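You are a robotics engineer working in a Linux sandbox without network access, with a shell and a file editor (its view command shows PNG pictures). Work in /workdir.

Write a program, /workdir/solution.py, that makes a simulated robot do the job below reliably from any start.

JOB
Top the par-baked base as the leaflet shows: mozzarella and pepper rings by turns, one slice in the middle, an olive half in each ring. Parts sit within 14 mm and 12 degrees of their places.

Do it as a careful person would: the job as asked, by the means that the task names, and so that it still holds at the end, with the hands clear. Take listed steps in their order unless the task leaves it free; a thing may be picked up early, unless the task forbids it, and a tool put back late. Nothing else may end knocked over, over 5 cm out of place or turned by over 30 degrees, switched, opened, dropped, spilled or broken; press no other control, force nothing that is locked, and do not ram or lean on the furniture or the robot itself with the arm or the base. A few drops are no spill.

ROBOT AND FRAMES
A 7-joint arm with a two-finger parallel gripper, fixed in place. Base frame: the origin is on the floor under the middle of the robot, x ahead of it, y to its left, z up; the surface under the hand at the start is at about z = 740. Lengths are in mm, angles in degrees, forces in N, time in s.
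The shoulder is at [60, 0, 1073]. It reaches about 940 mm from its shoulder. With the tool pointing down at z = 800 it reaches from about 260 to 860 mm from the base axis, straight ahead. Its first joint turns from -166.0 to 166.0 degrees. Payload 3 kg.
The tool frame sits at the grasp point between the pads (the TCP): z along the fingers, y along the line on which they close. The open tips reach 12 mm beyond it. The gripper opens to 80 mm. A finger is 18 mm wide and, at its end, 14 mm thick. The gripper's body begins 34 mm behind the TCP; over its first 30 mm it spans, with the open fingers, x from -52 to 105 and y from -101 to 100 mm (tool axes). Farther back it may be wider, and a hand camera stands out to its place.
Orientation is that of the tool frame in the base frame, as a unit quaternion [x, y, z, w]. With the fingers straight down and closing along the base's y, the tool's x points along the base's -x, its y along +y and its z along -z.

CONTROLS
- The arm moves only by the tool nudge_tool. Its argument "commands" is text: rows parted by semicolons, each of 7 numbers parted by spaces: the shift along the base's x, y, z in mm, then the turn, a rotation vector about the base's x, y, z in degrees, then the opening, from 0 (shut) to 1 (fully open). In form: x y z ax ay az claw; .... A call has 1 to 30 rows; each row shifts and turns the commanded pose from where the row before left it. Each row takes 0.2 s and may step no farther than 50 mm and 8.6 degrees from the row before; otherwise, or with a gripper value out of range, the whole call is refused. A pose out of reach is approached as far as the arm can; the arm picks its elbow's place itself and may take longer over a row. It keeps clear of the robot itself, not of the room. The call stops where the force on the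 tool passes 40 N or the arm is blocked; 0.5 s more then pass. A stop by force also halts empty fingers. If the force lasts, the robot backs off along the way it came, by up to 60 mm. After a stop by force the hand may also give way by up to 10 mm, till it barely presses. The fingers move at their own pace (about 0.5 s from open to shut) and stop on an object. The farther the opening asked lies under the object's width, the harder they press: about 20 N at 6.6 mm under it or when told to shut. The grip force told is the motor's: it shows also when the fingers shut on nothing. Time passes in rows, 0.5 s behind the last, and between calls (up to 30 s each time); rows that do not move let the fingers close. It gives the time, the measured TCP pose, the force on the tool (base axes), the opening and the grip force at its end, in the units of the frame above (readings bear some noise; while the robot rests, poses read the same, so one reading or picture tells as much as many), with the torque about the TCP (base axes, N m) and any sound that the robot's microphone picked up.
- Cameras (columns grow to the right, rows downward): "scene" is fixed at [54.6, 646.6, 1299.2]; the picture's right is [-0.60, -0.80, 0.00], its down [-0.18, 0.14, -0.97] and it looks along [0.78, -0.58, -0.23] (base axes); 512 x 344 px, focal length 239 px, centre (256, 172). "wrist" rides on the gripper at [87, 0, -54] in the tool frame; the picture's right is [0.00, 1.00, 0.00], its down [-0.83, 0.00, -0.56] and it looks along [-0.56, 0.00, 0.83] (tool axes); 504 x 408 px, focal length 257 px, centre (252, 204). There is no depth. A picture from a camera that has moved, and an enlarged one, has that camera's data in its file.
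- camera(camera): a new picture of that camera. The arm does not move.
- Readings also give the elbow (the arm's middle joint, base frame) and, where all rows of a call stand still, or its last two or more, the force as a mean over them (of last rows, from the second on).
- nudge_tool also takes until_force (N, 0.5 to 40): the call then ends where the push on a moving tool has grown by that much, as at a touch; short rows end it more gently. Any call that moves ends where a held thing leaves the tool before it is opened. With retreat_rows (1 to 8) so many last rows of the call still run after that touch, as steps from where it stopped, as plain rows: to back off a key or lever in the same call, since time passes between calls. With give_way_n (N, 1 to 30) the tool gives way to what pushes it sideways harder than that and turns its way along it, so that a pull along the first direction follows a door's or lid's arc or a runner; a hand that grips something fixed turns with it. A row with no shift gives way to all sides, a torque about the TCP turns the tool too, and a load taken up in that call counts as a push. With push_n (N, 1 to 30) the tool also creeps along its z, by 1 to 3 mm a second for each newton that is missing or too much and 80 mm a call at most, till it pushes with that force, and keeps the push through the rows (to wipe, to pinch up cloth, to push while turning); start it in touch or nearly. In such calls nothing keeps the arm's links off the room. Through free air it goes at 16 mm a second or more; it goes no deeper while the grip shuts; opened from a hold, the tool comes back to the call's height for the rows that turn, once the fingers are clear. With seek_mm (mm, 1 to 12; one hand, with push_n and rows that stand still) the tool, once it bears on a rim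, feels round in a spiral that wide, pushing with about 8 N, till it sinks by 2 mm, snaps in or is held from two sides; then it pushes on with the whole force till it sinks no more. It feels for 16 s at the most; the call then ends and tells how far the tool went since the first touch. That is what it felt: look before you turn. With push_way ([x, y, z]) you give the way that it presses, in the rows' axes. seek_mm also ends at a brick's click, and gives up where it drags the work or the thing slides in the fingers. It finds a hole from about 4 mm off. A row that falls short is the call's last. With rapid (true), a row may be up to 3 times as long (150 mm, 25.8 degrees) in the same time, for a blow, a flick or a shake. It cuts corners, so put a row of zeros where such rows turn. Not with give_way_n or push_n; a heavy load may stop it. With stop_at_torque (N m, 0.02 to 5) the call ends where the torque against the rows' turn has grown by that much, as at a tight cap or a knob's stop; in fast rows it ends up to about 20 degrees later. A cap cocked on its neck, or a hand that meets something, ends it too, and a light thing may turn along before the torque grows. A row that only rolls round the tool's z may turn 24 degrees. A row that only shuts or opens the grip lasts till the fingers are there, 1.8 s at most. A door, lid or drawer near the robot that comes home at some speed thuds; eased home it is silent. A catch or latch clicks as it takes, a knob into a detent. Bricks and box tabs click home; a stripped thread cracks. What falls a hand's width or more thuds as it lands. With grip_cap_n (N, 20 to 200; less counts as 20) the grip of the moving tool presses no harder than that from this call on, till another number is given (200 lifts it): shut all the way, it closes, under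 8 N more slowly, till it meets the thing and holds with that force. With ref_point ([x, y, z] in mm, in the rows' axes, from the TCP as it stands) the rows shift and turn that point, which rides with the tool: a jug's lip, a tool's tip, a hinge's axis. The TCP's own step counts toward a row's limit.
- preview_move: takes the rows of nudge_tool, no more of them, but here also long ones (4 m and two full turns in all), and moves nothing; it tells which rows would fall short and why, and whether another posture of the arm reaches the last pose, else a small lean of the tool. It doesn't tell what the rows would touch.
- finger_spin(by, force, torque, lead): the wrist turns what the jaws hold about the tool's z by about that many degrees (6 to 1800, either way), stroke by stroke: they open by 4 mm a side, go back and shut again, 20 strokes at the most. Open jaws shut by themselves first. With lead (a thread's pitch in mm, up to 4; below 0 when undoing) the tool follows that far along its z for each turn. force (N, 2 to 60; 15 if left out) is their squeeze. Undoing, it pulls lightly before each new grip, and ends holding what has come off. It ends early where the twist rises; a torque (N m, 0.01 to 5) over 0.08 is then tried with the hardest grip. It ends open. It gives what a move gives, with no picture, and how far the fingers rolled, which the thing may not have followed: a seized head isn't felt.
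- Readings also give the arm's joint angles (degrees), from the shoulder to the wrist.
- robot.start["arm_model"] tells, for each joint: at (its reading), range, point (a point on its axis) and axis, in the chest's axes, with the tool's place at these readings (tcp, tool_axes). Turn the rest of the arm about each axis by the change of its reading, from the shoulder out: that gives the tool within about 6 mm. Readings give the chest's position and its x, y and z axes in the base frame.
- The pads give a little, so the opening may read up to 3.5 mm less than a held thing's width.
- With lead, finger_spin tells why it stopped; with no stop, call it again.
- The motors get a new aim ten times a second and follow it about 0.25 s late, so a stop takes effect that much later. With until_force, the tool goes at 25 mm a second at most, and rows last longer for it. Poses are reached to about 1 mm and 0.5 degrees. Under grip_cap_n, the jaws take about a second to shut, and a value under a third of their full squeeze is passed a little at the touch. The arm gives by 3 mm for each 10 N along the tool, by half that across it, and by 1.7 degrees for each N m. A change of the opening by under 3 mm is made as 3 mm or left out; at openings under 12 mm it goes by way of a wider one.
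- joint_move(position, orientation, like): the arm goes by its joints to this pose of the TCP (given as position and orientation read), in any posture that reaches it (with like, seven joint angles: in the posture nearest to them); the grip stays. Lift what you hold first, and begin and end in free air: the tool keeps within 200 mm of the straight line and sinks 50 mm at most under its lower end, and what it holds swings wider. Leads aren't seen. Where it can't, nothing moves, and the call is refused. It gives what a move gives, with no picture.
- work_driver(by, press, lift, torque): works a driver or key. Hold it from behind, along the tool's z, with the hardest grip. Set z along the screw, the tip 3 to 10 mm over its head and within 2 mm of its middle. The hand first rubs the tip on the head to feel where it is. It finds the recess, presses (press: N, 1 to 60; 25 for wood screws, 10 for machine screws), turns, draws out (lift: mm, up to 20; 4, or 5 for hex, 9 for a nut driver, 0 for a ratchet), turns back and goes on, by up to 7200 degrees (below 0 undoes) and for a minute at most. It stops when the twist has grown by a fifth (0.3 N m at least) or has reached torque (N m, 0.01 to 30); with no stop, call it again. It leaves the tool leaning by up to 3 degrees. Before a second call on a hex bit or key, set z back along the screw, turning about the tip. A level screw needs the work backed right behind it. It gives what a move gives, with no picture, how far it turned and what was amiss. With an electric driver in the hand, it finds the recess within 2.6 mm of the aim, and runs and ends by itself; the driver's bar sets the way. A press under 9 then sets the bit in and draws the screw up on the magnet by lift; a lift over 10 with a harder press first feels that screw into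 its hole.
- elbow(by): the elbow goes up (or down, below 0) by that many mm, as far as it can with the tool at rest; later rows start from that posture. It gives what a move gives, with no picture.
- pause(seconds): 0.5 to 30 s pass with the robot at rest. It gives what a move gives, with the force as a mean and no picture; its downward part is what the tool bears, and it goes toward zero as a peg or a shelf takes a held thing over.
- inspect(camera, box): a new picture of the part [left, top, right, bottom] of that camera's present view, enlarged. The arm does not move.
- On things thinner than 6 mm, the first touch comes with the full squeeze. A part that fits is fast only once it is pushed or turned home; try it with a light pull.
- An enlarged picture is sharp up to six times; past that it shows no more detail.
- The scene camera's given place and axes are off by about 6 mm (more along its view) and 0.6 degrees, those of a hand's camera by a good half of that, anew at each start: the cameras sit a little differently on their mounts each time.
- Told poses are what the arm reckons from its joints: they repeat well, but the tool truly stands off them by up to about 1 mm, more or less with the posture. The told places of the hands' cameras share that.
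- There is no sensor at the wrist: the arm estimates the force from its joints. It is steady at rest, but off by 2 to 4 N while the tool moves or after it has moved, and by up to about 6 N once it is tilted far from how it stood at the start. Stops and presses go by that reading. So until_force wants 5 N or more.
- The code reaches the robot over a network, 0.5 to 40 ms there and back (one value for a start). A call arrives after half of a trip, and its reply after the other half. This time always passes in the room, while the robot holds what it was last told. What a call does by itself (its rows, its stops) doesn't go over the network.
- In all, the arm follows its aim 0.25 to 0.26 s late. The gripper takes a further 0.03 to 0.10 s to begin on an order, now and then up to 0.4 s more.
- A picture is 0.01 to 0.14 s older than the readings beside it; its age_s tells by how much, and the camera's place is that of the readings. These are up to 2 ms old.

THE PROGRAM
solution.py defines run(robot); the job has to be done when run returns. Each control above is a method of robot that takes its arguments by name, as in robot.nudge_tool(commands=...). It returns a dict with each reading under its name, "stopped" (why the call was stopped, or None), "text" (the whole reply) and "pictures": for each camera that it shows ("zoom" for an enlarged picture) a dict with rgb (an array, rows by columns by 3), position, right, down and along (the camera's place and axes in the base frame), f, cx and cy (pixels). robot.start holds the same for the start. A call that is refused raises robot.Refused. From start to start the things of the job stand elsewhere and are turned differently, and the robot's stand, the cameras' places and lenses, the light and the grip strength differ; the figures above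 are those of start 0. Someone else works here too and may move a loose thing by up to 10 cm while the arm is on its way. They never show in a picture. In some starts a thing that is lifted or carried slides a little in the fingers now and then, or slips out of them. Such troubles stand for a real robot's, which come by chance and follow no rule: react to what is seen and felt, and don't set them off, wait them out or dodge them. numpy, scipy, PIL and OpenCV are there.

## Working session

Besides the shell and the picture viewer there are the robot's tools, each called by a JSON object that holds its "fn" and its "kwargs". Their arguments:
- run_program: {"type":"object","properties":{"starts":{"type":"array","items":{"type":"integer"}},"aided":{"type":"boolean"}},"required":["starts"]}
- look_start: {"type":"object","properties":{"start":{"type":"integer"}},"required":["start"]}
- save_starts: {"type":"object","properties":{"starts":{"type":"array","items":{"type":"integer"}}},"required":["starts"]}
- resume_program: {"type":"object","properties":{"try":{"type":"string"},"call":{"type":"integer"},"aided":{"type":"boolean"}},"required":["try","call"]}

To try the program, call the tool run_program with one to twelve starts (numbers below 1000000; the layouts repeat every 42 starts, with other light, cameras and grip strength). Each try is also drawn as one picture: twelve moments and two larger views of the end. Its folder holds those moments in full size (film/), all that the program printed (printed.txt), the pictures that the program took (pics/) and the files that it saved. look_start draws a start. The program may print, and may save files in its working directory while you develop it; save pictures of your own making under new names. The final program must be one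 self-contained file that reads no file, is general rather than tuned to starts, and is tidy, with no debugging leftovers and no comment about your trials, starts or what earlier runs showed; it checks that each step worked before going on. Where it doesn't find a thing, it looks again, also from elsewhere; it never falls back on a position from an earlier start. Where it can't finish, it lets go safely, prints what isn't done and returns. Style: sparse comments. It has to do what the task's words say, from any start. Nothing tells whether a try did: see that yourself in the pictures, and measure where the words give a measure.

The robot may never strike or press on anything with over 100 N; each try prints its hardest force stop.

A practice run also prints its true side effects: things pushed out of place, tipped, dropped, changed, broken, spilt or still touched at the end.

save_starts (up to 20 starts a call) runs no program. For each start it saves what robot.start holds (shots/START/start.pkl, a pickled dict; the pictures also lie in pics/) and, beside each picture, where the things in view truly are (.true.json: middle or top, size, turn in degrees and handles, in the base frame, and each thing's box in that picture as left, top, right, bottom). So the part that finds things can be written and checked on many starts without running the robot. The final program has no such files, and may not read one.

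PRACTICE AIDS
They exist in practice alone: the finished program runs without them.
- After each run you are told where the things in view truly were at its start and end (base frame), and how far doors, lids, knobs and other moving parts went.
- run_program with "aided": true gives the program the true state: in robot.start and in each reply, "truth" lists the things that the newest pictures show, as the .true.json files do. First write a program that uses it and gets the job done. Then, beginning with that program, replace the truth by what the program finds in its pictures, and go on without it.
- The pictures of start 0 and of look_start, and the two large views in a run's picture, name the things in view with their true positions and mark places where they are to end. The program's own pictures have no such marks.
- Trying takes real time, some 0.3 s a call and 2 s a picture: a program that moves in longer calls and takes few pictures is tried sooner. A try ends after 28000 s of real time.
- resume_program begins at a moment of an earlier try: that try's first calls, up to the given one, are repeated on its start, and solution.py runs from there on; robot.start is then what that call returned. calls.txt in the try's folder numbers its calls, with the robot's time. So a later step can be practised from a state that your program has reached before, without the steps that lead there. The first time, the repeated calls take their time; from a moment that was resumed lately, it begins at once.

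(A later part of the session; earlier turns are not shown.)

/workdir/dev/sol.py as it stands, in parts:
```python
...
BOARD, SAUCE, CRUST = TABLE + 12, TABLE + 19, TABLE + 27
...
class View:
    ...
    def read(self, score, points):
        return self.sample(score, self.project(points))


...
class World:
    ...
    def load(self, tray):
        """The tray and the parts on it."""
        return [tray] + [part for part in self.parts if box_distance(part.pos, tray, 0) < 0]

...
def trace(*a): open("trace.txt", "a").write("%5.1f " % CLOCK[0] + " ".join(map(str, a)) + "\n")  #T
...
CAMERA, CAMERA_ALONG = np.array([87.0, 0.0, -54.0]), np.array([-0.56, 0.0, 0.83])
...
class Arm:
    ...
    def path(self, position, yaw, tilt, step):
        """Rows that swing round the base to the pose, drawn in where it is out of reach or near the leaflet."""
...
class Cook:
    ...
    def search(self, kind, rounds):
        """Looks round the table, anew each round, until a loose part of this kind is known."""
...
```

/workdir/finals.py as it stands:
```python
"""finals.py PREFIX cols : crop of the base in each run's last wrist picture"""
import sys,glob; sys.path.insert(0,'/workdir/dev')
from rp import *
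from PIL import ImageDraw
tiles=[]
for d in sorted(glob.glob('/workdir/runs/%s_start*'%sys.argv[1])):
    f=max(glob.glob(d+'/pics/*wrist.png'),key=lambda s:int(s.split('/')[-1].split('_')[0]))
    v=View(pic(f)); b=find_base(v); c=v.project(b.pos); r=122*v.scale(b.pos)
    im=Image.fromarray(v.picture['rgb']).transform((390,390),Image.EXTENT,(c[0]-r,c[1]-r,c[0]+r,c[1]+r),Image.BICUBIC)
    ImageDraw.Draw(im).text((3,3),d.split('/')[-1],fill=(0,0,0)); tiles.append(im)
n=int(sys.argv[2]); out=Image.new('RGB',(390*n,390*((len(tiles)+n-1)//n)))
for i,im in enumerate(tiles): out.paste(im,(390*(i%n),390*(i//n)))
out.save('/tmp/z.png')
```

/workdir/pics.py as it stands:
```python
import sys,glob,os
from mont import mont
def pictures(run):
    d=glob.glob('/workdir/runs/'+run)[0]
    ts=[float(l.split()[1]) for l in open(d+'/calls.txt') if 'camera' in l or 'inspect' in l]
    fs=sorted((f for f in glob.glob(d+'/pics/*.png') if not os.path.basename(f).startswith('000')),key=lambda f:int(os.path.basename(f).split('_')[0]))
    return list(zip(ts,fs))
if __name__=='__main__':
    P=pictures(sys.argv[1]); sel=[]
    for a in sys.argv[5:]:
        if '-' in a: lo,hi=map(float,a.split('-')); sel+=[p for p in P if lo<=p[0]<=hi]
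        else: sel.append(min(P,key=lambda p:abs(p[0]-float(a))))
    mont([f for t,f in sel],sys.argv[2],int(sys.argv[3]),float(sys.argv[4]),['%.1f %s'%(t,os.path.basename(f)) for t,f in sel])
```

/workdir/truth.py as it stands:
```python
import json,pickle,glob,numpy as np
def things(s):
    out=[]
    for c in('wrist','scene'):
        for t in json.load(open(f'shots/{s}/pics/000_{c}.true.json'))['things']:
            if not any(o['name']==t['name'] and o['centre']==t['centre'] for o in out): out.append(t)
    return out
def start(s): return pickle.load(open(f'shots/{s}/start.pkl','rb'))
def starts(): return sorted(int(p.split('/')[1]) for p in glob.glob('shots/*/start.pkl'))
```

{"fn": "run_program", "kwargs": {"starts": [153,154,155,156,157,158,159,160,161,162,163,164]}}

```text
start 153: the program ran to its end; ended at 419 s after 284 calls; force stops 0; side effects: none; picture: runs/052_start153/film.png
truly, at the start (base frame, mm): mozzarella slice middle [574.0, 156.0, 749.0], turned -45.0 degrees; mozzarella slice middle [616.0, 236.0, 749.0], turned 53.0 degrees; mozzarella slice middle [659.0, 156.0, 749.0], turned 9.0 degrees; mozzarella slice middle [702.0, 236.0, 749.0], turned 171.0 degrees; mozzarella slice middle [744.0, 155.0, 749.0], turned -162.0 degrees; green pepper ring middle [752.0, -300.0, 748.0], turned 45.0 degrees; green pepper ring middle [752.0, -380.0, 748.0], turned 92.0 degrees; green pepper ring middle [672.0, -300.0, 748.0], turned 26.0 degrees; green pepper ring middle [672.0, -380.0, 748.0], turned 17.0 degrees; black olive half middle [604.0, -284.0, 749.0], turned 102.0 degrees; black olive half middle [609.0, -375.0, 749.0], turned 168.0 degrees; black olive half middle [567.0, -305.0, 749.0], turned 167.0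 degrees; black olive half middle [546.0, -419.0, 749.0], turned 144.0 degrees
truly, at the end (base frame, mm): mozzarella slice middle [715.0, -15.0, 764.0], turned -56.0 degrees; mozzarella slice middle [662.0, -69.0, 764.0], turned 30.0 degrees; mozzarella slice middle [717.0, -123.0, 764.0], turned -44.0 degrees; mozzarella slice middle [607.0, -123.0, 764.0], turned 156.0 degrees; mozzarella slice middle [609.0, -16.0, 764.0], turned 146.0 degrees; green pepper ring middle [662.0, 7.0, 763.0], turned 88.0 degrees; green pepper ring middle [663.0, -147.0, 763.0], turned 90.0 degrees; green pepper ring middle [738.0, -68.0, 763.0], turned 90.0 degrees; green pepper ring middle [588.0, -70.0, 763.0], turned 0.0 degrees; black olive half middle [587.0, -71.0, 764.0], turned 92.0 degrees; black olive half middle [661.0, 6.0, 764.0], turned -90.0 degrees; black olive half middle [737.0, -69.0, 764.0], turned -90.0 degrees; black olive half middle [662.0, -147.0, 764.0], turned 93.0 degrees; par-baked base middle [662.0, -70.0, 759.0], turned -90.0 degrees; round serving board middle [662.0, -70.0, 746.0], turned -90.0 degrees; black tray middle [659.0, 196.0, 745.0], turned -90.0 degrees

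start 154: the program ran to its end; ended at 426 s after 289 calls; force stops 0; side effects: none; picture: runs/052_start154/film.png
truly, at the start (base frame, mm): mozzarella slice middle [587.0, 265.0, 749.0], turned -40.0 degrees; mozzarella slice middle [621.0, 348.0, 749.0], turned 58.0 degrees; mozzarella slice middle [672.0, 272.0, 749.0], turned 15.0 degrees; mozzarella slice middle [707.0, 356.0, 749.0], turned 176.0 degrees; mozzarella slice middle [781.0, 276.0, 749.0], turned 167.0 degrees; green pepper ring middle [752.0, -200.0, 748.0], turned 45.0 degrees; green pepper ring middle [752.0, -280.0, 748.0], turned 92.0 degrees; green pepper ring middle [672.0, -200.0, 748.0], turned 26.0 degrees; green pepper ring middle [672.0, -280.0, 748.0], turned 17.0 degrees; black olive half middle [602.0, -160.0, 749.0], turned -109.0 degrees; black olive half middle [609.0, -232.0, 749.0], turned 115.0 degrees; black olive half middle [567.0, -205.0, 749.0], turned 167.0 degrees; black olive half middle [547.0, -320.0, 749.0], turned -56.0 degrees; black tray middle [668.0, 312.0, 745.0], turned -85.0 degrees
truly, at the end (base frame, mm): mozzarella slice middle [662.0, 30.0, 764.0], turned -62.0 degrees; mozzarella slice middle [717.0, 84.0, 764.0], turned 42.0 degrees; mozzarella slice middle [716.0, -23.0, 764.0], turned -46.0 degrees; mozzarella slice middle [607.0, -23.0, 764.0], turned 154.0 degrees; mozzarella slice middle [609.0, 85.0, 764.0], turned 111.0 degrees; green pepper ring middle [662.0, 105.0, 763.0], turned 90.0 degrees; green pepper ring middle [586.0, 31.0, 763.0], turned 90.0 degrees; green pepper ring middle [662.0, -46.0, 763.0], turned 91.0 degrees; green pepper ring middle [739.0, 30.0, 763.0], turned 90.0 degrees; black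 olive half middle [586.0, 32.0, 764.0], turned -96.0 degrees; black olive half middle [738.0, 31.0, 764.0], turned 91.0 degrees; black olive half middle [662.0, 109.0, 764.0], turned 89.0 degrees; black olive half middle [662.0, -45.0, 764.0], turned -94.0 degrees; par-baked base middle [662.0, 30.0, 759.0], turned -90.0 degrees; round serving board middle [662.0, 30.0, 746.0], turned -90.0 degrees; white tray middle [668.0, -239.0, 745.0], turned -90.0 degrees

start 155: the program ran to its end; ended at 426 s after 302 calls; force stops 0; side effects: none; picture: runs/052_start155/film.png
truly, at the start (base frame, mm): mozzarella slice middle [577.0, 170.0, 749.0], turned -45.0 degrees; mozzarella slice middle [619.0, 250.0, 749.0], turned 53.0 degrees; mozzarella slice middle [662.0, 170.0, 749.0], turned 9.0 degrees; mozzarella slice middle [705.0, 250.0, 749.0], turned 171.0 degrees; mozzarella slice middle [747.0, 170.0, 749.0], turned -162.0 degrees; green pepper ring middle [755.0, -292.0, 748.0], turned 48.0 degrees; green pepper ring middle [760.0, -372.0, 748.0], turned 95.0 degrees; green pepper ring middle [675.0, -297.0, 748.0], turned 29.0 degrees; green pepper ring middle [680.0, -377.0, 748.0], turned 20.0 degrees; black olive half middle [613.0, -306.0, 749.0], turned -179.0 degrees; black olive half middle [605.0, -449.0, 745.0], turned 126.0 degrees; black olive half middle [562.0, -330.0, 749.0], turned -128.0 degrees; black olive half middle [575.0, -378.0, 749.0], turned 169.0 degrees
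truly, at the end (base frame, mm): mozzarella slice middle [662.0, -70.0, 764.0], turned -65.0 degrees; mozzarella slice middle [716.0, -15.0, 764.0], turned 38.0 degrees; mozzarella slice middle [715.0, -124.0, 764.0], turned -42.0 degrees; mozzarella slice middle [608.0, -123.0, 764.0], turned 156.0 degrees; mozzarella slice middle [608.0, -17.0, 764.0], turned 146.0 degrees; green pepper ring middle [738.0, -69.0, 763.0], turned 90.0 degrees; green pepper ring middle [662.0, -147.0, 763.0], turned 90.0 degrees; green pepper ring middle [662.0, 7.0, 763.0], turned 91.0 degrees; green pepper ring middle [586.0, -71.0, 763.0], turned 0.0 degrees; black olive half middle [737.0, -70.0, 764.0], turned -88.0 degrees; black olive half middle [661.0, -147.0, 764.0], turned 92.0 degrees; black olive half middle [586.0, -72.0, 764.0], turned -91.0 degrees; black olive half middle [661.0, 6.0, 764.0], turned -88.0 degrees; par-baked base middle [662.0, -70.0, 759.0], turned -90.0 degrees; round serving board middle [662.0, -70.0, 746.0], turned -90.0 degrees; black tray middle [662.0, 210.0, 745.0], turned -90.0 degrees

start 156: the program ran to its end; ended at 470 s after 325 calls; force stops 0; side effects: none; picture: runs/052_start156/film.png
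truly, at the start (base frame, mm): mozzarella slice middle [635.0, 203.0, 749.0], turned -45.0 degrees; mozzarella slice middle [677.0, 283.0, 749.0], turned 53.0 degrees; mozzarella slice middle [720.0, 203.0, 749.0], turned 9.0 degrees; mozzarella slice middle [763.0, 283.0, 749.0], turned 171.0 degrees; mozzarella slice middle [805.0, 202.0, 749.0], turned -162.0 degrees; green pepper ring middle [816.0, -237.0, 748.0], turned -25.0 degrees; green pepper ring middle [810.0, -334.0, 748.0], turned 93.0 degrees; green pepper ring middle [729.0, -256.0, 748.0], turned 26.0 degrees; green pepper ring middle [730.0, -336.0, 748.0], turned 18.0 degrees; black olive half middle [666.0, -261.0, 749.0], turned 179.0 degrees; black olive half middle [667.0, -331.0, 749.0], turned 169.0 degrees; black olive half middle [608.0, -228.0, 749.0], turned 13.0 degrees; black olive half middle [607.0, -329.0, 749.0], turned -110.0 degrees
truly, at the end (base frame, mm): mozzarella slice middle [766.0, -74.0, 764.0], turned -101.0 degrees; mozzarella slice middle [766.0, 33.0, 764.0], turned 34.0 degrees; mozzarella slice middle [711.0, -21.0, 764.0], turned 2.0 degrees; mozzarella slice middle [658.0, -76.0, 764.0], turned 156.0 degrees; mozzarella slice middle [658.0, 32.0, 764.0], turned 146.0 degrees; green pepper ring middle [713.0, -96.0, 763.0], turned 1.0 degrees; green pepper ring middle [788.0, -20.0, 763.0], turned 90.0 degrees; green pepper ring middle [636.0, -21.0, 763.0], turned 90.0 degrees; green pepper ring middle [713.0, 55.0, 763.0], turned 91.0 degrees; black olive half middle [712.0, 55.0, 764.0], turned -89.0 degrees; black olive half middle [787.0, -21.0, 764.0], turned -89.0 degrees; black olive half middle [712.0, -97.0, 764.0], turned 91.0 degrees; black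 olive half middle [636.0, -21.0, 764.0], turned -89.0 degrees; par-baked base middle [712.0, -20.0, 759.0], turned -90.0 degrees; round serving board middle [712.0, -20.0, 746.0], turned -90.0 degrees

start 157: the program ran to its end; ended at 433 s after 314 calls; force stops 0; side effects: none; picture: runs/052_start157/film.png
truly, at the start (base frame, mm): mozzarella slice middle [585.0, 261.0, 749.0], turned -42.0 degrees; mozzarella slice middle [624.0, 343.0, 749.0], turned 56.0 degrees; mozzarella slice middle [670.0, 265.0, 749.0], turned 12.0 degrees; mozzarella slice middle [710.0, 347.0, 749.0], turned 174.0 degrees; mozzarella slice middle [755.0, 269.0, 749.0], turned -159.0 degrees; green pepper ring middle [772.0, -174.0, 748.0], turned -48.0 degrees; green pepper ring middle [754.0, -275.0, 748.0], turned 89.0 degrees; green pepper ring middle [678.0, -191.0, 748.0], turned 23.0 degrees; green pepper ring middle [674.0, -271.0, 748.0], turned 14.0 degrees; black olive half middle [588.0, -348.0, 745.0], turned 13.0 degrees; black olive half middle [554.0, -267.0, 749.0], turned -109.0 degrees; black tray middle [668.0, 305.0, 745.0], turned -87.0 degrees
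truly, at the end (base frame, mm): mozzarella slice middle [717.0, -23.0, 764.0], turned -109.0 degrees; mozzarella slice middle [714.0, 86.0, 764.0], turned 43.0 degrees; mozzarella slice middle [661.0, 30.0, 764.0], turned -2.0 degrees; mozzarella slice middle [608.0, -23.0, 764.0], turned 152.0 degrees; mozzarella slice middle [607.0, 83.0, 764.0], turned 149.0 degrees; green pepper ring middle [663.0, -45.0, 763.0], turned 1.0 degrees; green pepper ring middle [585.0, 30.0, 763.0], turned 91.0 degrees; green pepper ring middle [663.0, 110.0, 763.0], turned 91.0 degrees; green pepper ring middle [737.0, 31.0, 763.0], turned 1.0 degrees; black olive half middle [661.0, 109.0, 764.0], turned 91.0 degrees; black olive half middle [662.0, -45.0, 764.0], turned 93.0 degrees; black olive half middle [736.0, 31.0, 764.0], turned -88.0 degrees; black olive half middle [584.0, 30.0, 764.0], turned -89.0 degrees; par-baked base middle [662.0, 30.0, 759.0], turned -90.0 degrees; round serving board middle [662.0, 30.0, 746.0], turned -90.0 degrees; white tray middle [671.0, -231.0, 745.0], turned -92.0 degrees

start 158: the program ran to its end; ended at 465 s after 331 calls; force stops 0; side effects: none; picture: runs/052_start158/film.png
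truly, at the start (base frame, mm): mozzarella slice middle [647.0, 309.0, 749.0], turned -41.0 degrees; mozzarella slice middle [683.0, 391.0, 749.0], turned 57.0 degrees; mozzarella slice middle [732.0, 314.0, 749.0], turned 13.0 degrees; mozzarella slice middle [795.0, 396.0, 749.0], turned 106.0 degrees; mozzarella slice middle [816.0, 320.0, 749.0], turned -158.0 degrees; green pepper ring middle [802.0, -150.0, 748.0], turned 44.0 degrees; green pepper ring middle [823.0, -251.0, 748.0], turned -20.0 degrees; green pepper ring middle [722.0, -150.0, 748.0], turned 26.0 degrees; green pepper ring middle [716.0, -242.0, 748.0], turned -81.0 degrees; black olive half middle [659.0, -155.0, 749.0], turned 178.0 degrees; black olive half middle [652.0, -296.0, 745.0], turned 144.0 degrees; black olive half middle [598.0, -193.0, 749.0], turned -118.0 degrees; black olive half middle [625.0, -244.0, 749.0], turned -175.0 degrees; par-baked base middle [712.0, 80.0, 759.0], turned -90.0 degrees; round serving board middle [712.0, 80.0, 746.0], turned -90.0 degrees; white tray middle [717.0, -190.0, 745.0], turned -90.0 degrees
truly, at the end (base frame, mm): mozzarella slice middle [765.0, 26.0, 764.0], turned -108.0 degrees; mozzarella slice middle [712.0, 80.0, 764.0], turned 42.0 degrees; mozzarella slice middle [657.0, 26.0, 764.0], turned -2.0 degrees; mozzarella slice middle [766.0, 134.0, 764.0], turned -34.0 degrees; mozzarella slice middle [659.0, 136.0, 764.0], turned 146.0 degrees; green pepper ring middle [712.0, 157.0, 763.0], turned 89.0 degrees; green pepper ring middle [712.0, 4.0, 763.0], turned 0.0 degrees; green pepper ring middle [789.0, 81.0, 763.0], turned 90.0 degrees; green pepper ring middle [636.0, 81.0, 763.0], turned -90.0 degrees; black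 olive half middle [789.0, 78.0, 764.0], turned -89.0 degrees; black olive half middle [712.0, 4.0, 764.0], turned 89.0 degrees; black olive half middle [636.0, 81.0, 764.0], turned -92.0 degrees; black olive half middle [712.0, 156.0, 764.0], turned -90.0 degrees; par-baked base middle [712.0, 80.0, 759.0], turned -90.0 degrees; round serving board middle [712.0, 80.0, 746.0], turned -90.0 degrees; white tray middle [718.0, -189.0, 745.0], turned -90.0 degrees

start 159: the program ran to its end; ended at 356 s after 261 calls; force stops 0; side effects: none; picture: runs/052_start159/film.png
truly, at the start (base frame, mm): mozzarella slice middle [579.0, 215.0, 749.0], turned -42.0 degrees; mozzarella slice middle [618.0, 297.0, 749.0], turned 56.0 degrees; mozzarella slice middle [664.0, 219.0, 749.0], turned 12.0 degrees; mozzarella slice middle [704.0, 301.0, 749.0], turned 174.0 degrees; mozzarella slice middle [749.0, 223.0, 749.0], turned -159.0 degrees; green pepper ring middle [766.0, -248.0, 748.0], turned 41.0 degrees; green pepper ring middle [761.0, -328.0, 748.0], turned 89.0 degrees; green pepper ring middle [686.0, -244.0, 748.0], turned 22.0 degrees; green pepper ring middle [682.0, -324.0, 748.0], turned 14.0 degrees; black olive half middle [623.0, -245.0, 749.0], turned 175.0 degrees; black olive half middle [619.0, -315.0, 749.0], turned 165.0 degrees; black olive half middle [581.0, -243.0, 749.0], turned 163.0 degrees; black olive half middle [578.0, -289.0, 749.0], turned -89.0 degrees; par-baked base middle [662.0, -20.0, 759.0], turned -90.0 degrees; round serving board middle [662.0, -20.0, 746.0], turned -90.0 degrees; black tray middle [663.0, 259.0, 745.0], turned -87.0 degrees
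truly, at the end (base frame, mm): mozzarella slice middle [715.0, -73.0, 764.0], turned -102.0 degrees; mozzarella slice middle [717.0, 33.0, 764.0], turned 34.0 degrees; mozzarella slice middle [609.0, 33.0, 764.0], turned -48.0 degrees; mozzarella slice middle [607.0, -76.0, 764.0], turned 166.0 degrees; mozzarella slice middle [662.0, -20.0, 764.0], turned -167.0 degrees; green pepper ring middle [664.0, 55.0, 763.0], turned 90.0 degrees; green pepper ring middle [587.0, -21.0, 763.0], turned 90.0 degrees; green pepper ring middle [663.0, -97.0, 763.0], turned 0.0 degrees; green pepper ring middle [740.0, -21.0, 763.0], turned 0.0 degrees; black olive half middle [740.0, -21.0, 764.0], turned -88.0 degrees; black olive half middle [664.0, 56.0, 764.0], turned -89.0 degrees; black olive half middle [588.0, -20.0, 764.0], turned -91.0 degrees; black olive half middle [664.0, -96.0, 764.0], turned -89.0 degrees; par-baked base middle [662.0, -20.0, 759.0], turned -90.0 degrees; round serving board middle [662.0, -20.0, 746.0], turned -90.0 degrees; black tray middle [663.0, 259.0, 745.0], turned -87.0 degrees

start 160: the program ran to its end; ended at 360 s after 251 calls; force stops 0; side effects: none; picture: runs/052_start160/film.png
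truly, at the start (base frame, mm): mozzarella slice middle [573.0, 254.0, 749.0], turned -46.0 degrees; mozzarella slice middle [615.0, 333.0, 749.0], turned 52.0 degrees; mozzarella slice middle [658.0, 253.0, 749.0], turned 9.0 degrees; mozzarella slice middle [701.0, 333.0, 749.0], turned 171.0 degrees; mozzarella slice middle [743.0, 252.0, 749.0], turned -162.0 degrees; green pepper ring middle [767.0, -218.0, 748.0], turned 42.0 degrees; green pepper ring middle [764.0, -298.0, 748.0], turned 89.0 degrees; green pepper ring middle [687.0, -215.0, 748.0], turned 23.0 degrees; green pepper ring middle [684.0, -295.0, 748.0], turned 14.0 degrees; black olive half middle [621.0, -287.0, 749.0], turned 166.0 degrees; black olive half middle [579.0, -285.0, 749.0], turned 163.0 degrees; black tray middle [658.0, 293.0, 745.0], turned -91.0 degrees
truly, at the end (base frame, mm): mozzarella slice middle [715.0, 83.0, 764.0], turned -47.0 degrees; mozzarella slice middle [715.0, -25.0, 764.0], turned -12.0 degrees; mozzarella slice middle [662.0, 30.0, 764.0], turned -7.0 degrees; mozzarella slice middle [607.0, -24.0, 764.0], turned 155.0 degrees; mozzarella slice middle [607.0, 84.0, 764.0], turned 138.0 degrees; green pepper ring middle [662.0, 107.0, 763.0], turned 90.0 degrees; green pepper ring middle [585.0, 30.0, 763.0], turned 91.0 degrees; green pepper ring middle [661.0, -46.0, 763.0], turned 90.0 degrees; green pepper ring middle [737.0, 31.0, 763.0], turned 0.0 degrees; black olive half middle [661.0, 108.0, 764.0], turned -90.0 degrees; black olive half middle [735.0, 32.0, 764.0], turned -86.0 degrees; black olive half middle [660.0, -45.0, 764.0], turned -88.0 degrees; black olive half middle [584.0, 31.0, 764.0], turned -90.0 degrees; par-baked base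 middle [662.0, 30.0, 759.0], turned -90.0 degrees; round serving board middle [662.0, 30.0, 746.0], turned -90.0 degrees; black tray middle [658.0, 293.0, 745.0], turned -91.0 degrees

start 161: the program ran to its end; ended at 356 s after 255 calls; force stops 0; side effects: none; picture: runs/052_start161/film.png
truly, at the start (base frame, mm): mozzarella slice middle [575.0, 213.0, 749.0], turned -97.0 degrees; mozzarella slice middle [627.0, 302.0, 749.0], turned 55.0 degrees; mozzarella slice middle [685.0, 224.0, 749.0], turned -166.0 degrees; mozzarella slice middle [713.0, 305.0, 749.0], turned 173.0 degrees; mozzarella slice middle [758.0, 227.0, 749.0], turned -160.0 degrees; green pepper ring middle [752.0, -250.0, 748.0], turned 44.0 degrees; green pepper ring middle [752.0, -330.0, 748.0], turned 92.0 degrees; green pepper ring middle [672.0, -250.0, 748.0], turned 26.0 degrees; green pepper ring middle [672.0, -330.0, 748.0], turned 17.0 degrees; black olive half middle [609.0, -255.0, 749.0], turned 178.0 degrees; black olive half middle [609.0, -325.0, 749.0], turned 168.0 degrees; black olive half middle [567.0, -219.0, 749.0], turned -71.0 degrees; black olive half middle [567.0, -336.0, 749.0], turned -47.0 degrees; white tray middle [667.0, -290.0, 745.0], turned -90.0 degrees
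truly, at the end (base frame, mm): mozzarella slice middle [609.0, 31.0, 764.0], turned -156.0 degrees; mozzarella slice middle [717.0, 34.0, 764.0], turned 26.0 degrees; mozzarella slice middle [662.0, -20.0, 764.0], turned 180.0 degrees; mozzarella slice middle [716.0, -75.0, 764.0], turned 113.0 degrees; mozzarella slice middle [611.0, -75.0, 764.0], turned -168.0 degrees; green pepper ring middle [663.0, 57.0, 763.0], turned 90.0 degrees; green pepper ring middle [587.0, -21.0, 763.0], turned 91.0 degrees; green pepper ring middle [739.0, -19.0, 763.0], turned 91.0 degrees; green pepper ring middle [663.0, -98.0, 763.0], turned 0.0 degrees; black olive half middle [737.0, -18.0, 764.0], turned -87.0 degrees; black olive half middle [662.0, 57.0, 764.0], turned -89.0 degrees; black olive half middle [662.0, -98.0, 764.0], turned -88.0 degrees; black olive half middle [586.0, -22.0, 764.0], turned -88.0 degrees; par-baked base middle [662.0, -20.0, 759.0], turned -90.0 degrees; round serving board middle [662.0, -20.0, 746.0], turned -90.0 degrees; white tray middle [667.0, -290.0, 745.0], turned -90.0 degrees

start 162: the program ran to its end; ended at 392 s after 276 calls; force stops 0; side effects: none; picture: runs/052_start162/film.png
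truly, at the start (base frame, mm): mozzarella slice middle [572.0, 322.0, 749.0], turned -46.0 degrees; mozzarella slice middle [615.0, 401.0, 749.0], turned 52.0 degrees; mozzarella slice middle [657.0, 320.0, 749.0], turned 8.0 degrees; mozzarella slice middle [701.0, 400.0, 749.0], turned 170.0 degrees; mozzarella slice middle [742.0, 319.0, 749.0], turned -163.0 degrees; green pepper ring middle [758.0, -167.0, 748.0], turned 46.0 degrees; green pepper ring middle [760.0, -247.0, 748.0], turned 93.0 degrees; green pepper ring middle [678.0, -169.0, 748.0], turned 27.0 degrees; green pepper ring middle [680.0, -249.0, 748.0], turned 19.0 degrees; black olive half middle [616.0, -204.0, 749.0], turned -149.0 degrees; black olive half middle [617.0, -246.0, 749.0], turned 170.0 degrees; black olive half middle [582.0, -132.0, 749.0], turned -50.0 degrees; black olive half middle [575.0, -247.0, 749.0], turned 167.0 degrees; white tray middle [674.0, -209.0, 745.0], turned -88.0 degrees; napkin middle [662.0, -471.0, 756.0], its own corners [[703.0, -503.0, 741.0], [651.0, -562.0, 756.0], [558.0, -441.0, 741.0], [760.0, -345.0, 741.0]], 34% lying open
truly, at the end (base frame, mm): mozzarella slice middle [718.0, 28.0, 764.0], turned -119.0 degrees; mozzarella slice middle [662.0, 82.0, 764.0], turned 32.0 degrees; mozzarella slice middle [714.0, 137.0, 764.0], turned -2.0 degrees; mozzarella slice middle [609.0, 25.0, 764.0], turned 150.0 degrees; mozzarella slice middle [607.0, 133.0, 764.0], turned 149.0 degrees; green pepper ring middle [661.0, 158.0, 763.0], turned 92.0 degrees; green pepper ring middle [586.0, 79.0, 763.0], turned 92.0 degrees; green pepper ring middle [737.0, 83.0, 763.0], turned 92.0 degrees; green pepper ring middle [664.0, 6.0, 763.0],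 turned 2.0 degrees; black olive half middle [660.0, 156.0, 764.0], turned -88.0 degrees; black olive half middle [736.0, 83.0, 764.0], turned -88.0 degrees; black olive half middle [663.0, 6.0, 764.0], turned -88.0 degrees; black olive half middle [586.0, 79.0, 764.0], turned -89.0 degrees; par-baked base middle [662.0, 80.0, 759.0], turned -90.0 degrees; round serving board middle [662.0, 80.0, 746.0], turned -90.0 degrees; white tray middle [674.0, -209.0, 745.0], turned -88.0 degrees

start 163: the program ran to its end; ended at 423 s after 301 calls; force stops 0; side effects: none; picture: runs/052_start163/film.png
truly, at the start (base frame, mm): mozzarella slice middle [590.0, 199.0, 749.0], turned -40.0 degrees; mozzarella slice middle [603.0, 276.0, 749.0], turned -70.0 degrees; mozzarella slice middle [675.0, 207.0, 749.0], turned 14.0 degrees; mozzarella slice middle [710.0, 290.0, 749.0], turned 176.0 degrees; mozzarella slice middle [747.0, 220.0, 749.0], turned -2.0 degrees; green pepper ring middle [752.0, -250.0, 748.0], turned 44.0 degrees; green pepper ring middle [752.0, -330.0, 748.0], turned 92.0 degrees; green pepper ring middle [672.0, -250.0, 748.0], turned 26.0 degrees; green pepper ring middle [672.0, -330.0, 748.0], turned 17.0 degrees; black olive half middle [609.0, -255.0, 749.0], turned 178.0 degrees; black olive half middle [596.0, -399.0, 745.0], turned -169.0 degrees; black olive half middle [578.0, -216.0, 749.0], turned -95.0 degrees; black olive half middle [546.0, -303.0, 749.0], turned 30.0 degrees; par-baked base middle [662.0, -20.0, 759.0], turned -90.0 degrees; round serving board middle [662.0, -20.0, 746.0], turned -90.0 degrees; black tray middle [671.0, 246.0, 745.0], turned -85.0 degrees
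truly, at the end (base frame, mm): mozzarella slice middle [662.0, -21.0, 764.0], turned -55.0 degrees; mozzarella slice middle [715.0, 33.0, 764.0], turned -92.0 degrees; mozzarella slice middle [610.0, -74.0, 764.0], turned -3.0 degrees; mozzarella slice middle [716.0, -75.0, 764.0], turned 117.0 degrees; mozzarella slice middle [608.0, 32.0, 764.0], turned -62.0 degrees; green pepper ring middle [662.0, 57.0, 763.0], turned 91.0 degrees; green pepper ring middle [587.0, -20.0, 763.0], turned 91.0 degrees; green pepper ring middle [663.0, -97.0, 763.0], turned 1.0 degrees; green pepper ring middle [738.0, -21.0, 763.0], turned 1.0 degrees; black olive half middle [661.0, 57.0, 764.0], turned -89.0 degrees; black olive half middle [663.0, -97.0, 764.0], turned -85.0 degrees; black olive half middle [737.0, -19.0, 764.0], turned -87.0 degrees; black olive half middle [587.0, -20.0, 764.0], turned 89.0 degrees; par-baked base middle [662.0, -20.0, 759.0], turned -90.0 degrees; round serving board middle [662.0, -20.0, 746.0], turned -90.0 degrees; black tray middle [671.0, 246.0, 745.0], turned -85.0 degrees

start 164: the program ran to its end; ended at 382 s after 272 calls; force stops 0; side effects: none; picture: runs/052_start164/film.png
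truly, at the start (base frame, mm): mozzarella slice middle [589.0, 305.0, 749.0], turned -46.0 degrees; mozzarella slice middle [632.0, 384.0, 749.0], turned 52.0 degrees; mozzarella slice middle [674.0, 304.0, 749.0], turned 9.0 degrees; mozzarella slice middle [718.0, 384.0, 749.0], turned 171.0 degrees; mozzarella slice middle [759.0, 303.0, 749.0], turned -162.0 degrees; green pepper ring middle [752.0, -150.0, 748.0], turned 44.0 degrees; green pepper ring middle [752.0, -230.0, 748.0], turned 92.0 degrees; green pepper ring middle [672.0, -150.0, 748.0], turned 26.0 degrees; green pepper ring middle [672.0, -230.0, 748.0], turned 17.0 degrees; black olive half middle [609.0, -155.0, 749.0], turned 178.0 degrees; black olive half middle [612.0, -249.0, 749.0], turned -140.0 degrees; black olive half middle [567.0, -155.0, 749.0], turned 167.0 degrees; black olive half middle [567.0, -225.0, 749.0], turned 165.0 degrees
truly, at the end (base frame, mm): mozzarella slice middle [663.0, 81.0, 764.0], turned -61.0 degrees; mozzarella slice middle [717.0, 25.0, 764.0], turned -23.0 degrees; mozzarella slice middle [608.0, 26.0, 764.0], turned -4.0 degrees; mozzarella slice middle [608.0, 133.0, 764.0], turned 103.0 degrees; mozzarella slice middle [716.0, 134.0, 764.0], turned -161.0 degrees; green pepper ring middle [664.0, 157.0, 763.0], turned 90.0 degrees; green pepper ring middle [586.0, 80.0, 763.0], turned 91.0 degrees; green pepper ring middle [661.0, 5.0, 763.0], turned -1.0 degrees; green pepper ring middle [739.0, 80.0, 763.0], turned 91.0 degrees; black olive half middle [662.0, 158.0, 764.0], turned -90.0 degrees; black olive half middle [738.0, 81.0, 764.0], turned -87.0 degrees; black olive half middle [660.0, 5.0, 764.0], turned -88.0 degrees; black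 olive half middle [585.0, 79.0, 764.0], turned -90.0 degrees; par-baked base middle [662.0, 80.0, 759.0], turned -90.0 degrees; round serving board middle [662.0, 80.0, 746.0], turned -90.0 degrees; white tray middle [667.0, -190.0, 745.0], turned -90.0 degrees
```

```bash
cd /workdir; cat > /tmp/chk.py <<'E'
import numpy as np
D={
153:((662,-70),"715,-15 662,-69 717,-123 607,-123 609,-16","662,7,88 663,-147,90 738,-68,90 588,-70,0","587,-71,92 661,6,-90 737,-69,-90 662,-147,93"),
154:((662,30),"662,30 717,84 716,-23 607,-23 609,85","662,105,90 586,31,90 662,-46,91 739,30,90","586,32,-96 738,31,91 662,109,89 662,-45,-94"),
155:((662,-70),"662,-70 716,-15 715,-124 608,-123 608,-17","738,-69,90 662,-147,90 662,7,91 586,-71,0","737,-70,-88 661,-147,92 586,-72,-91 661,6,-88"),
156:((712,-20),"766,-74 766,33 711,-21 658,-76 658,32","713,-96,1 788,-20,90 636,-21,90 713,55,91","712,55,-89 787,-21,-89 712,-97,91 636,-21,-89"),
157:((662,30),"717,-23 714,86 661,30 608,-23 607,83","663,-45,1 585,30,91 663,110,91 737,31,1","661,109,91 662,-45,93 736,31,-88 584,30,-89"),
158:((712,80),"765,26 712,80 657,26 766,134 659,136","712,157,89 712,4,0 789,81,90 636,81,-90","789,78,-89 712,4,89 636,81,-92 712,156,-90"),
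159:((662,-20),"715,-73 717,33 609,33 607,-76 662,-20","664,55,90 587,-21,90 663,-97,0 740,-21,0","740,-21,-88 664,56,-89 588,-20,-91 664,-96,-89"),
160:((662,30),"715,83 715,-25 662,30 607,-24 607,84","662,107,90 585,30,91 661,-46,90 737,31,0","661,108,-90 735,32,-86 660,-45,-88 584,31,-90"),
161:((662,-20),"609,31 717,34 662,-20 716,-75 611,-75","663,57,90 587,-21,91 739,-19,91 663,-98,0","737,-18,-87 662,57,-89 662,-98,-88 586,-22,-88"),
162:((662,80),"718,28 662,82 714,137 609,25 607,133","661,158,92 586,79,92 737,83,92 664,6,2","660,156,-88 736,83,-88 663,6,-88 586,79,-89"),
163:((662,-20),"662,-21 715,33 610,-74 716,-75 608,32","662,57,91 587,-20,91 663,-97,1 738,-21,1","661,57,-89 663,-97,-85 737,-19,-87 587,-20,89"),
164:((662,80),"663,81 717,25 608,26 608,133 716,134","664,157,90 586,80,91 661,5,-1 739,80,91","662,158,-90 738,81,-87 660,5,-88 585,79,-90")}
h=lambda a:np.array([np.cos(np.radians(a)),np.sin(np.radians(a))])
for s,(b,*parts) in D.items():
    b=np.array(b); P=[np.array([[float(x) for x in t.split(',')] for t in p.split()]) for p in parts]
    T=[[b]+[b+76*h(45+90*k) for k in range(4)]]+[[b+76*h(90*k) for k in range(4)]]*2
    e=max(min(np.linalg.norm(p[:,:2]-t,axis=1)) for p,ts in zip(P,T) for t in ts)
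    y=max(abs((P[1][:,2]+45)%90-45).max(),abs(P[2][:,2]%180-90).max())
    print(s,'%.1f mm %.0f deg'%(e,y))
E
python3 /tmp/chk.py; for d in runs/052*; do echo "$(basename $d): [$(cat $d/printed.txt)] $(cmp $d/solution.py solution.py && echo same)"; done; python3 finals.py 052 4; head -3 runs/052_start153/calls.txt
```

```text
153 2.0 mm 3 deg
154 3.0 mm 6 deg
155 2.0 mm 2 deg
156 2.3 mm 1 deg
157 4.1 mm 3 deg
158 2.4 mm 2 deg
159 2.6 mm 2 deg
160 3.6 mm 4 deg
161 3.0 mm 3 deg
162 3.7 mm 2 deg
163 1.8 mm 5 deg
164 2.2 mm 3 deg
052_start153: [] same
052_start154: [] same
052_start155: [] same
052_start156: [] same
052_start157: [] same
052_start158: [] same
052_start159: [] same
052_start160: [] same
052_start161: [] same
052_start162: [] same
052_start163: [] same
052_start164: [] same
1 0.0 s camera
2 3.3 s nudge_tool
3 3.3 s camera
```

View /tmp/z.png

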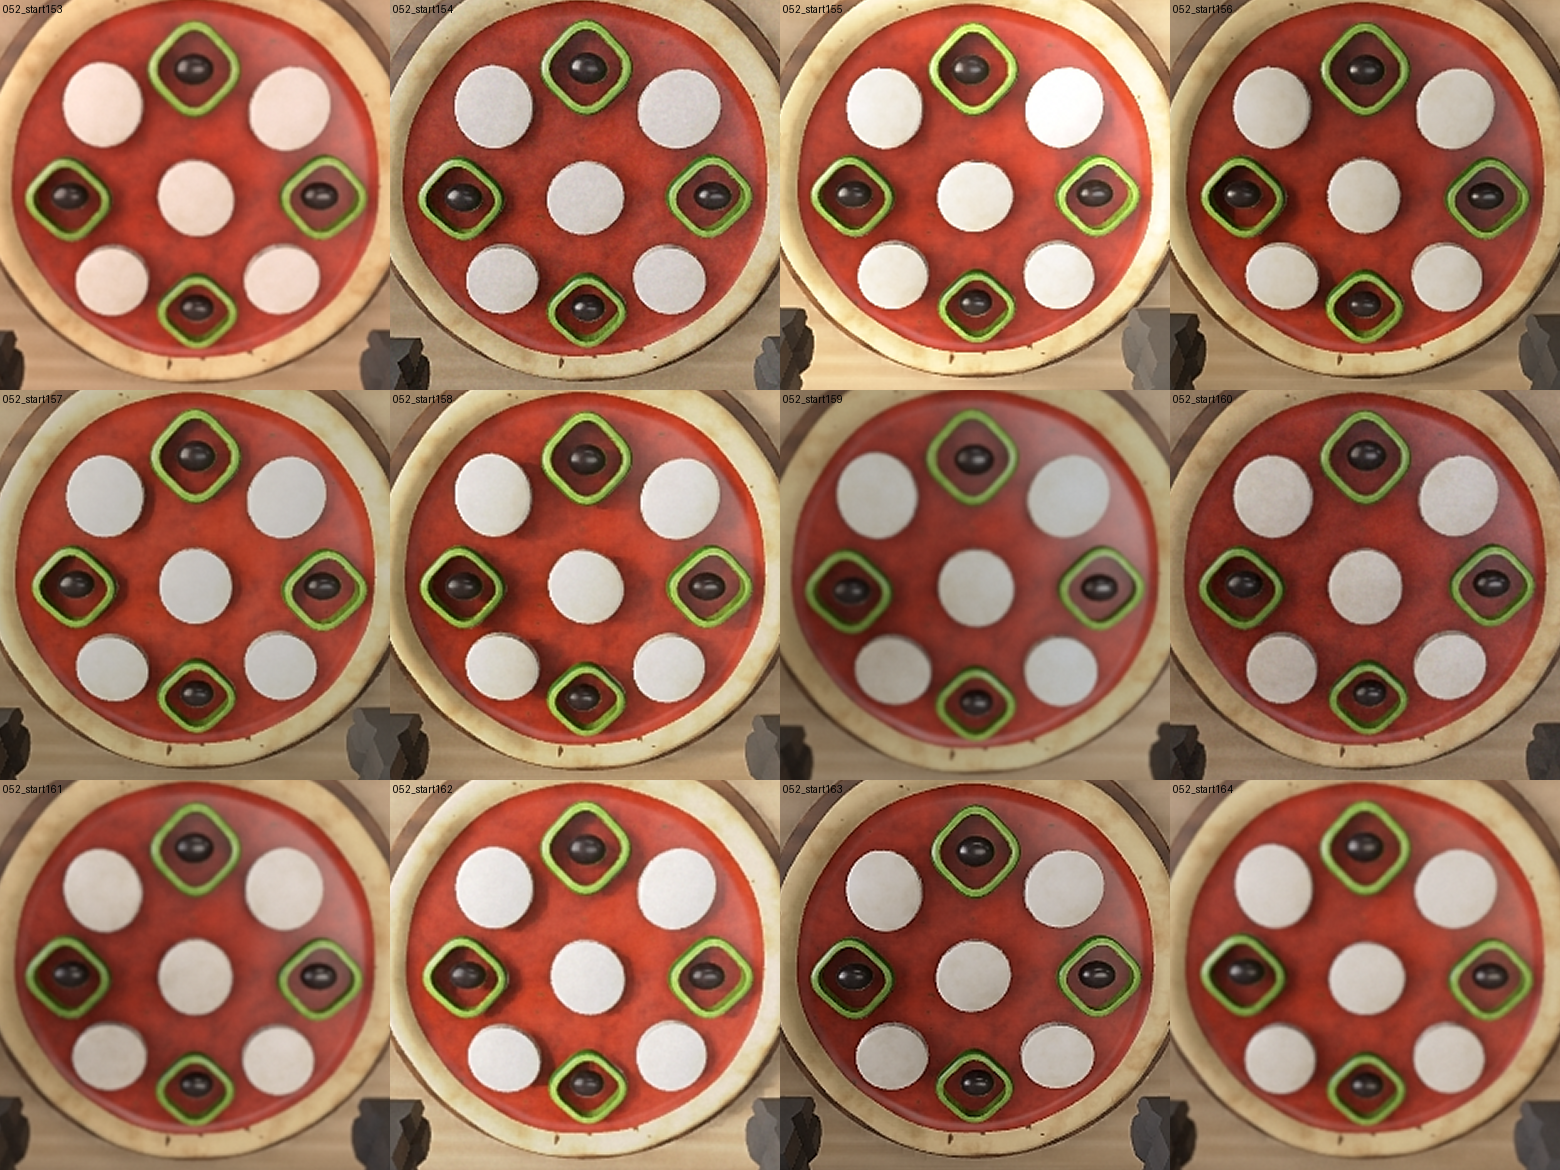

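```bash
cd /workdir; python3 - <<'E'
from truth import *
out={}
for s in range(42):
    T=things(s); b=[t for t in T if 'base' in t['name']] or T
    c=np.mean([t['centre'][:2] for t in b],axis=0) if b else [1,0]
    out.setdefault(int(round(np.degrees(np.arctan2(c[1],c[0]))/45)*45),[]).append(s)
print(out)
E
cat > /tmp/slips.py <<'E'
import sys,glob,os; sys.path.insert(0,'/workdir/dev')
from rp import *
for d in sorted(glob.glob('/workdir/runs/%s_start*'%sys.argv[1])):
    ev=[]
    for t,f in pictures(os.path.basename(d)):
        if 'wrist' not in f or t<70: continue
        p=json.load(open(f[:-4]+'.json')); C=np.array([p['right'],p['down'],p['along']]).T
        al=CAMERA_ALONG/np.linalg.norm(CAMERA_ALONG); r=np.array([0,1.,0]); ax=C@np.array([r,np.cross(al,r),al])
        pos=np.array(p['position'])-ax@CAMERA
        dist=(p['position'][2]-SAUCE)/-p['along'][2]
        if abs(dist-290)<6 and p['along'][2]<-0.9: ev.append('lost/search@%.0f'%t)
        if abs(pos[2]-827)<3.5 and abs(ax[2,2])>0.5: ev.append('z827@%.0f(%.1f)'%(t,pos[2]))
    tr=open(d+'/trace.txt').read() if os.path.exists(d+'/trace.txt') else ''
    print(os.path.basename(d),[e for e in ev if 'lost' in e],len([e for e in ev if 'z827' in e]),'| trace LOST',tr.count('LOST'))
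E
python3 /tmp/slips.py 051; python3 /tmp/slips.py 052; cat runs/052_start153/pics/010_wrist.json 2>/dev/null | head -c 600; ls runs/052_start153/pics | head -8
```

```text
{0: [0, 2, 3, 4, 7, 8, 9, 12, 14, 15, 17, 18, 19, 20, 23, 24, 26, 27, 28, 29, 30, 31, 32, 33, 34, 35, 36, 37, 38, 39, 40], -45: [1], 45: [5, 6, 10, 11, 13, 16, 21, 22, 25, 41]}
051_start145 [] 13 | trace LOST 0
051_start146 [] 16 | trace LOST 0
051_start147 [] 13 | trace LOST 0
051_start148 [] 14 | trace LOST 0
051_start149 [] 16 | trace LOST 0
051_start150 [] 12 | trace LOST 0
051_start151 [] 15 | trace LOST 0
051_start152 ['lost/search@171', 'lost/search@465'] 19 | trace LOST 2
052_start153 [] 13 | trace LOST 0
052_start154 [] 14 | trace LOST 0
052_start155 [] 16 | trace LOST 0
052_start156 [] 19 | trace LOST 0
052_start157 [] 16 | trace LOST 0
052_start158 [] 17 | trace LOST 0
052_start159 ['lost/search@81'] 12 | trace LOST 0
052_start160 [] 15 | trace LOST 0
052_start161 [] 14 | trace LOST 0
052_start162 [] 15 | trace LOST 0
052_start163 [] 16 | trace LOST 0
052_start164 ['lost/search@232'] 12 | trace LOST 0
000_scene.json
000_scene.png
000_wrist.json
000_wrist.png
001_scene.json
001_scene.png
003_wrist.json
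003_wrist.png
```

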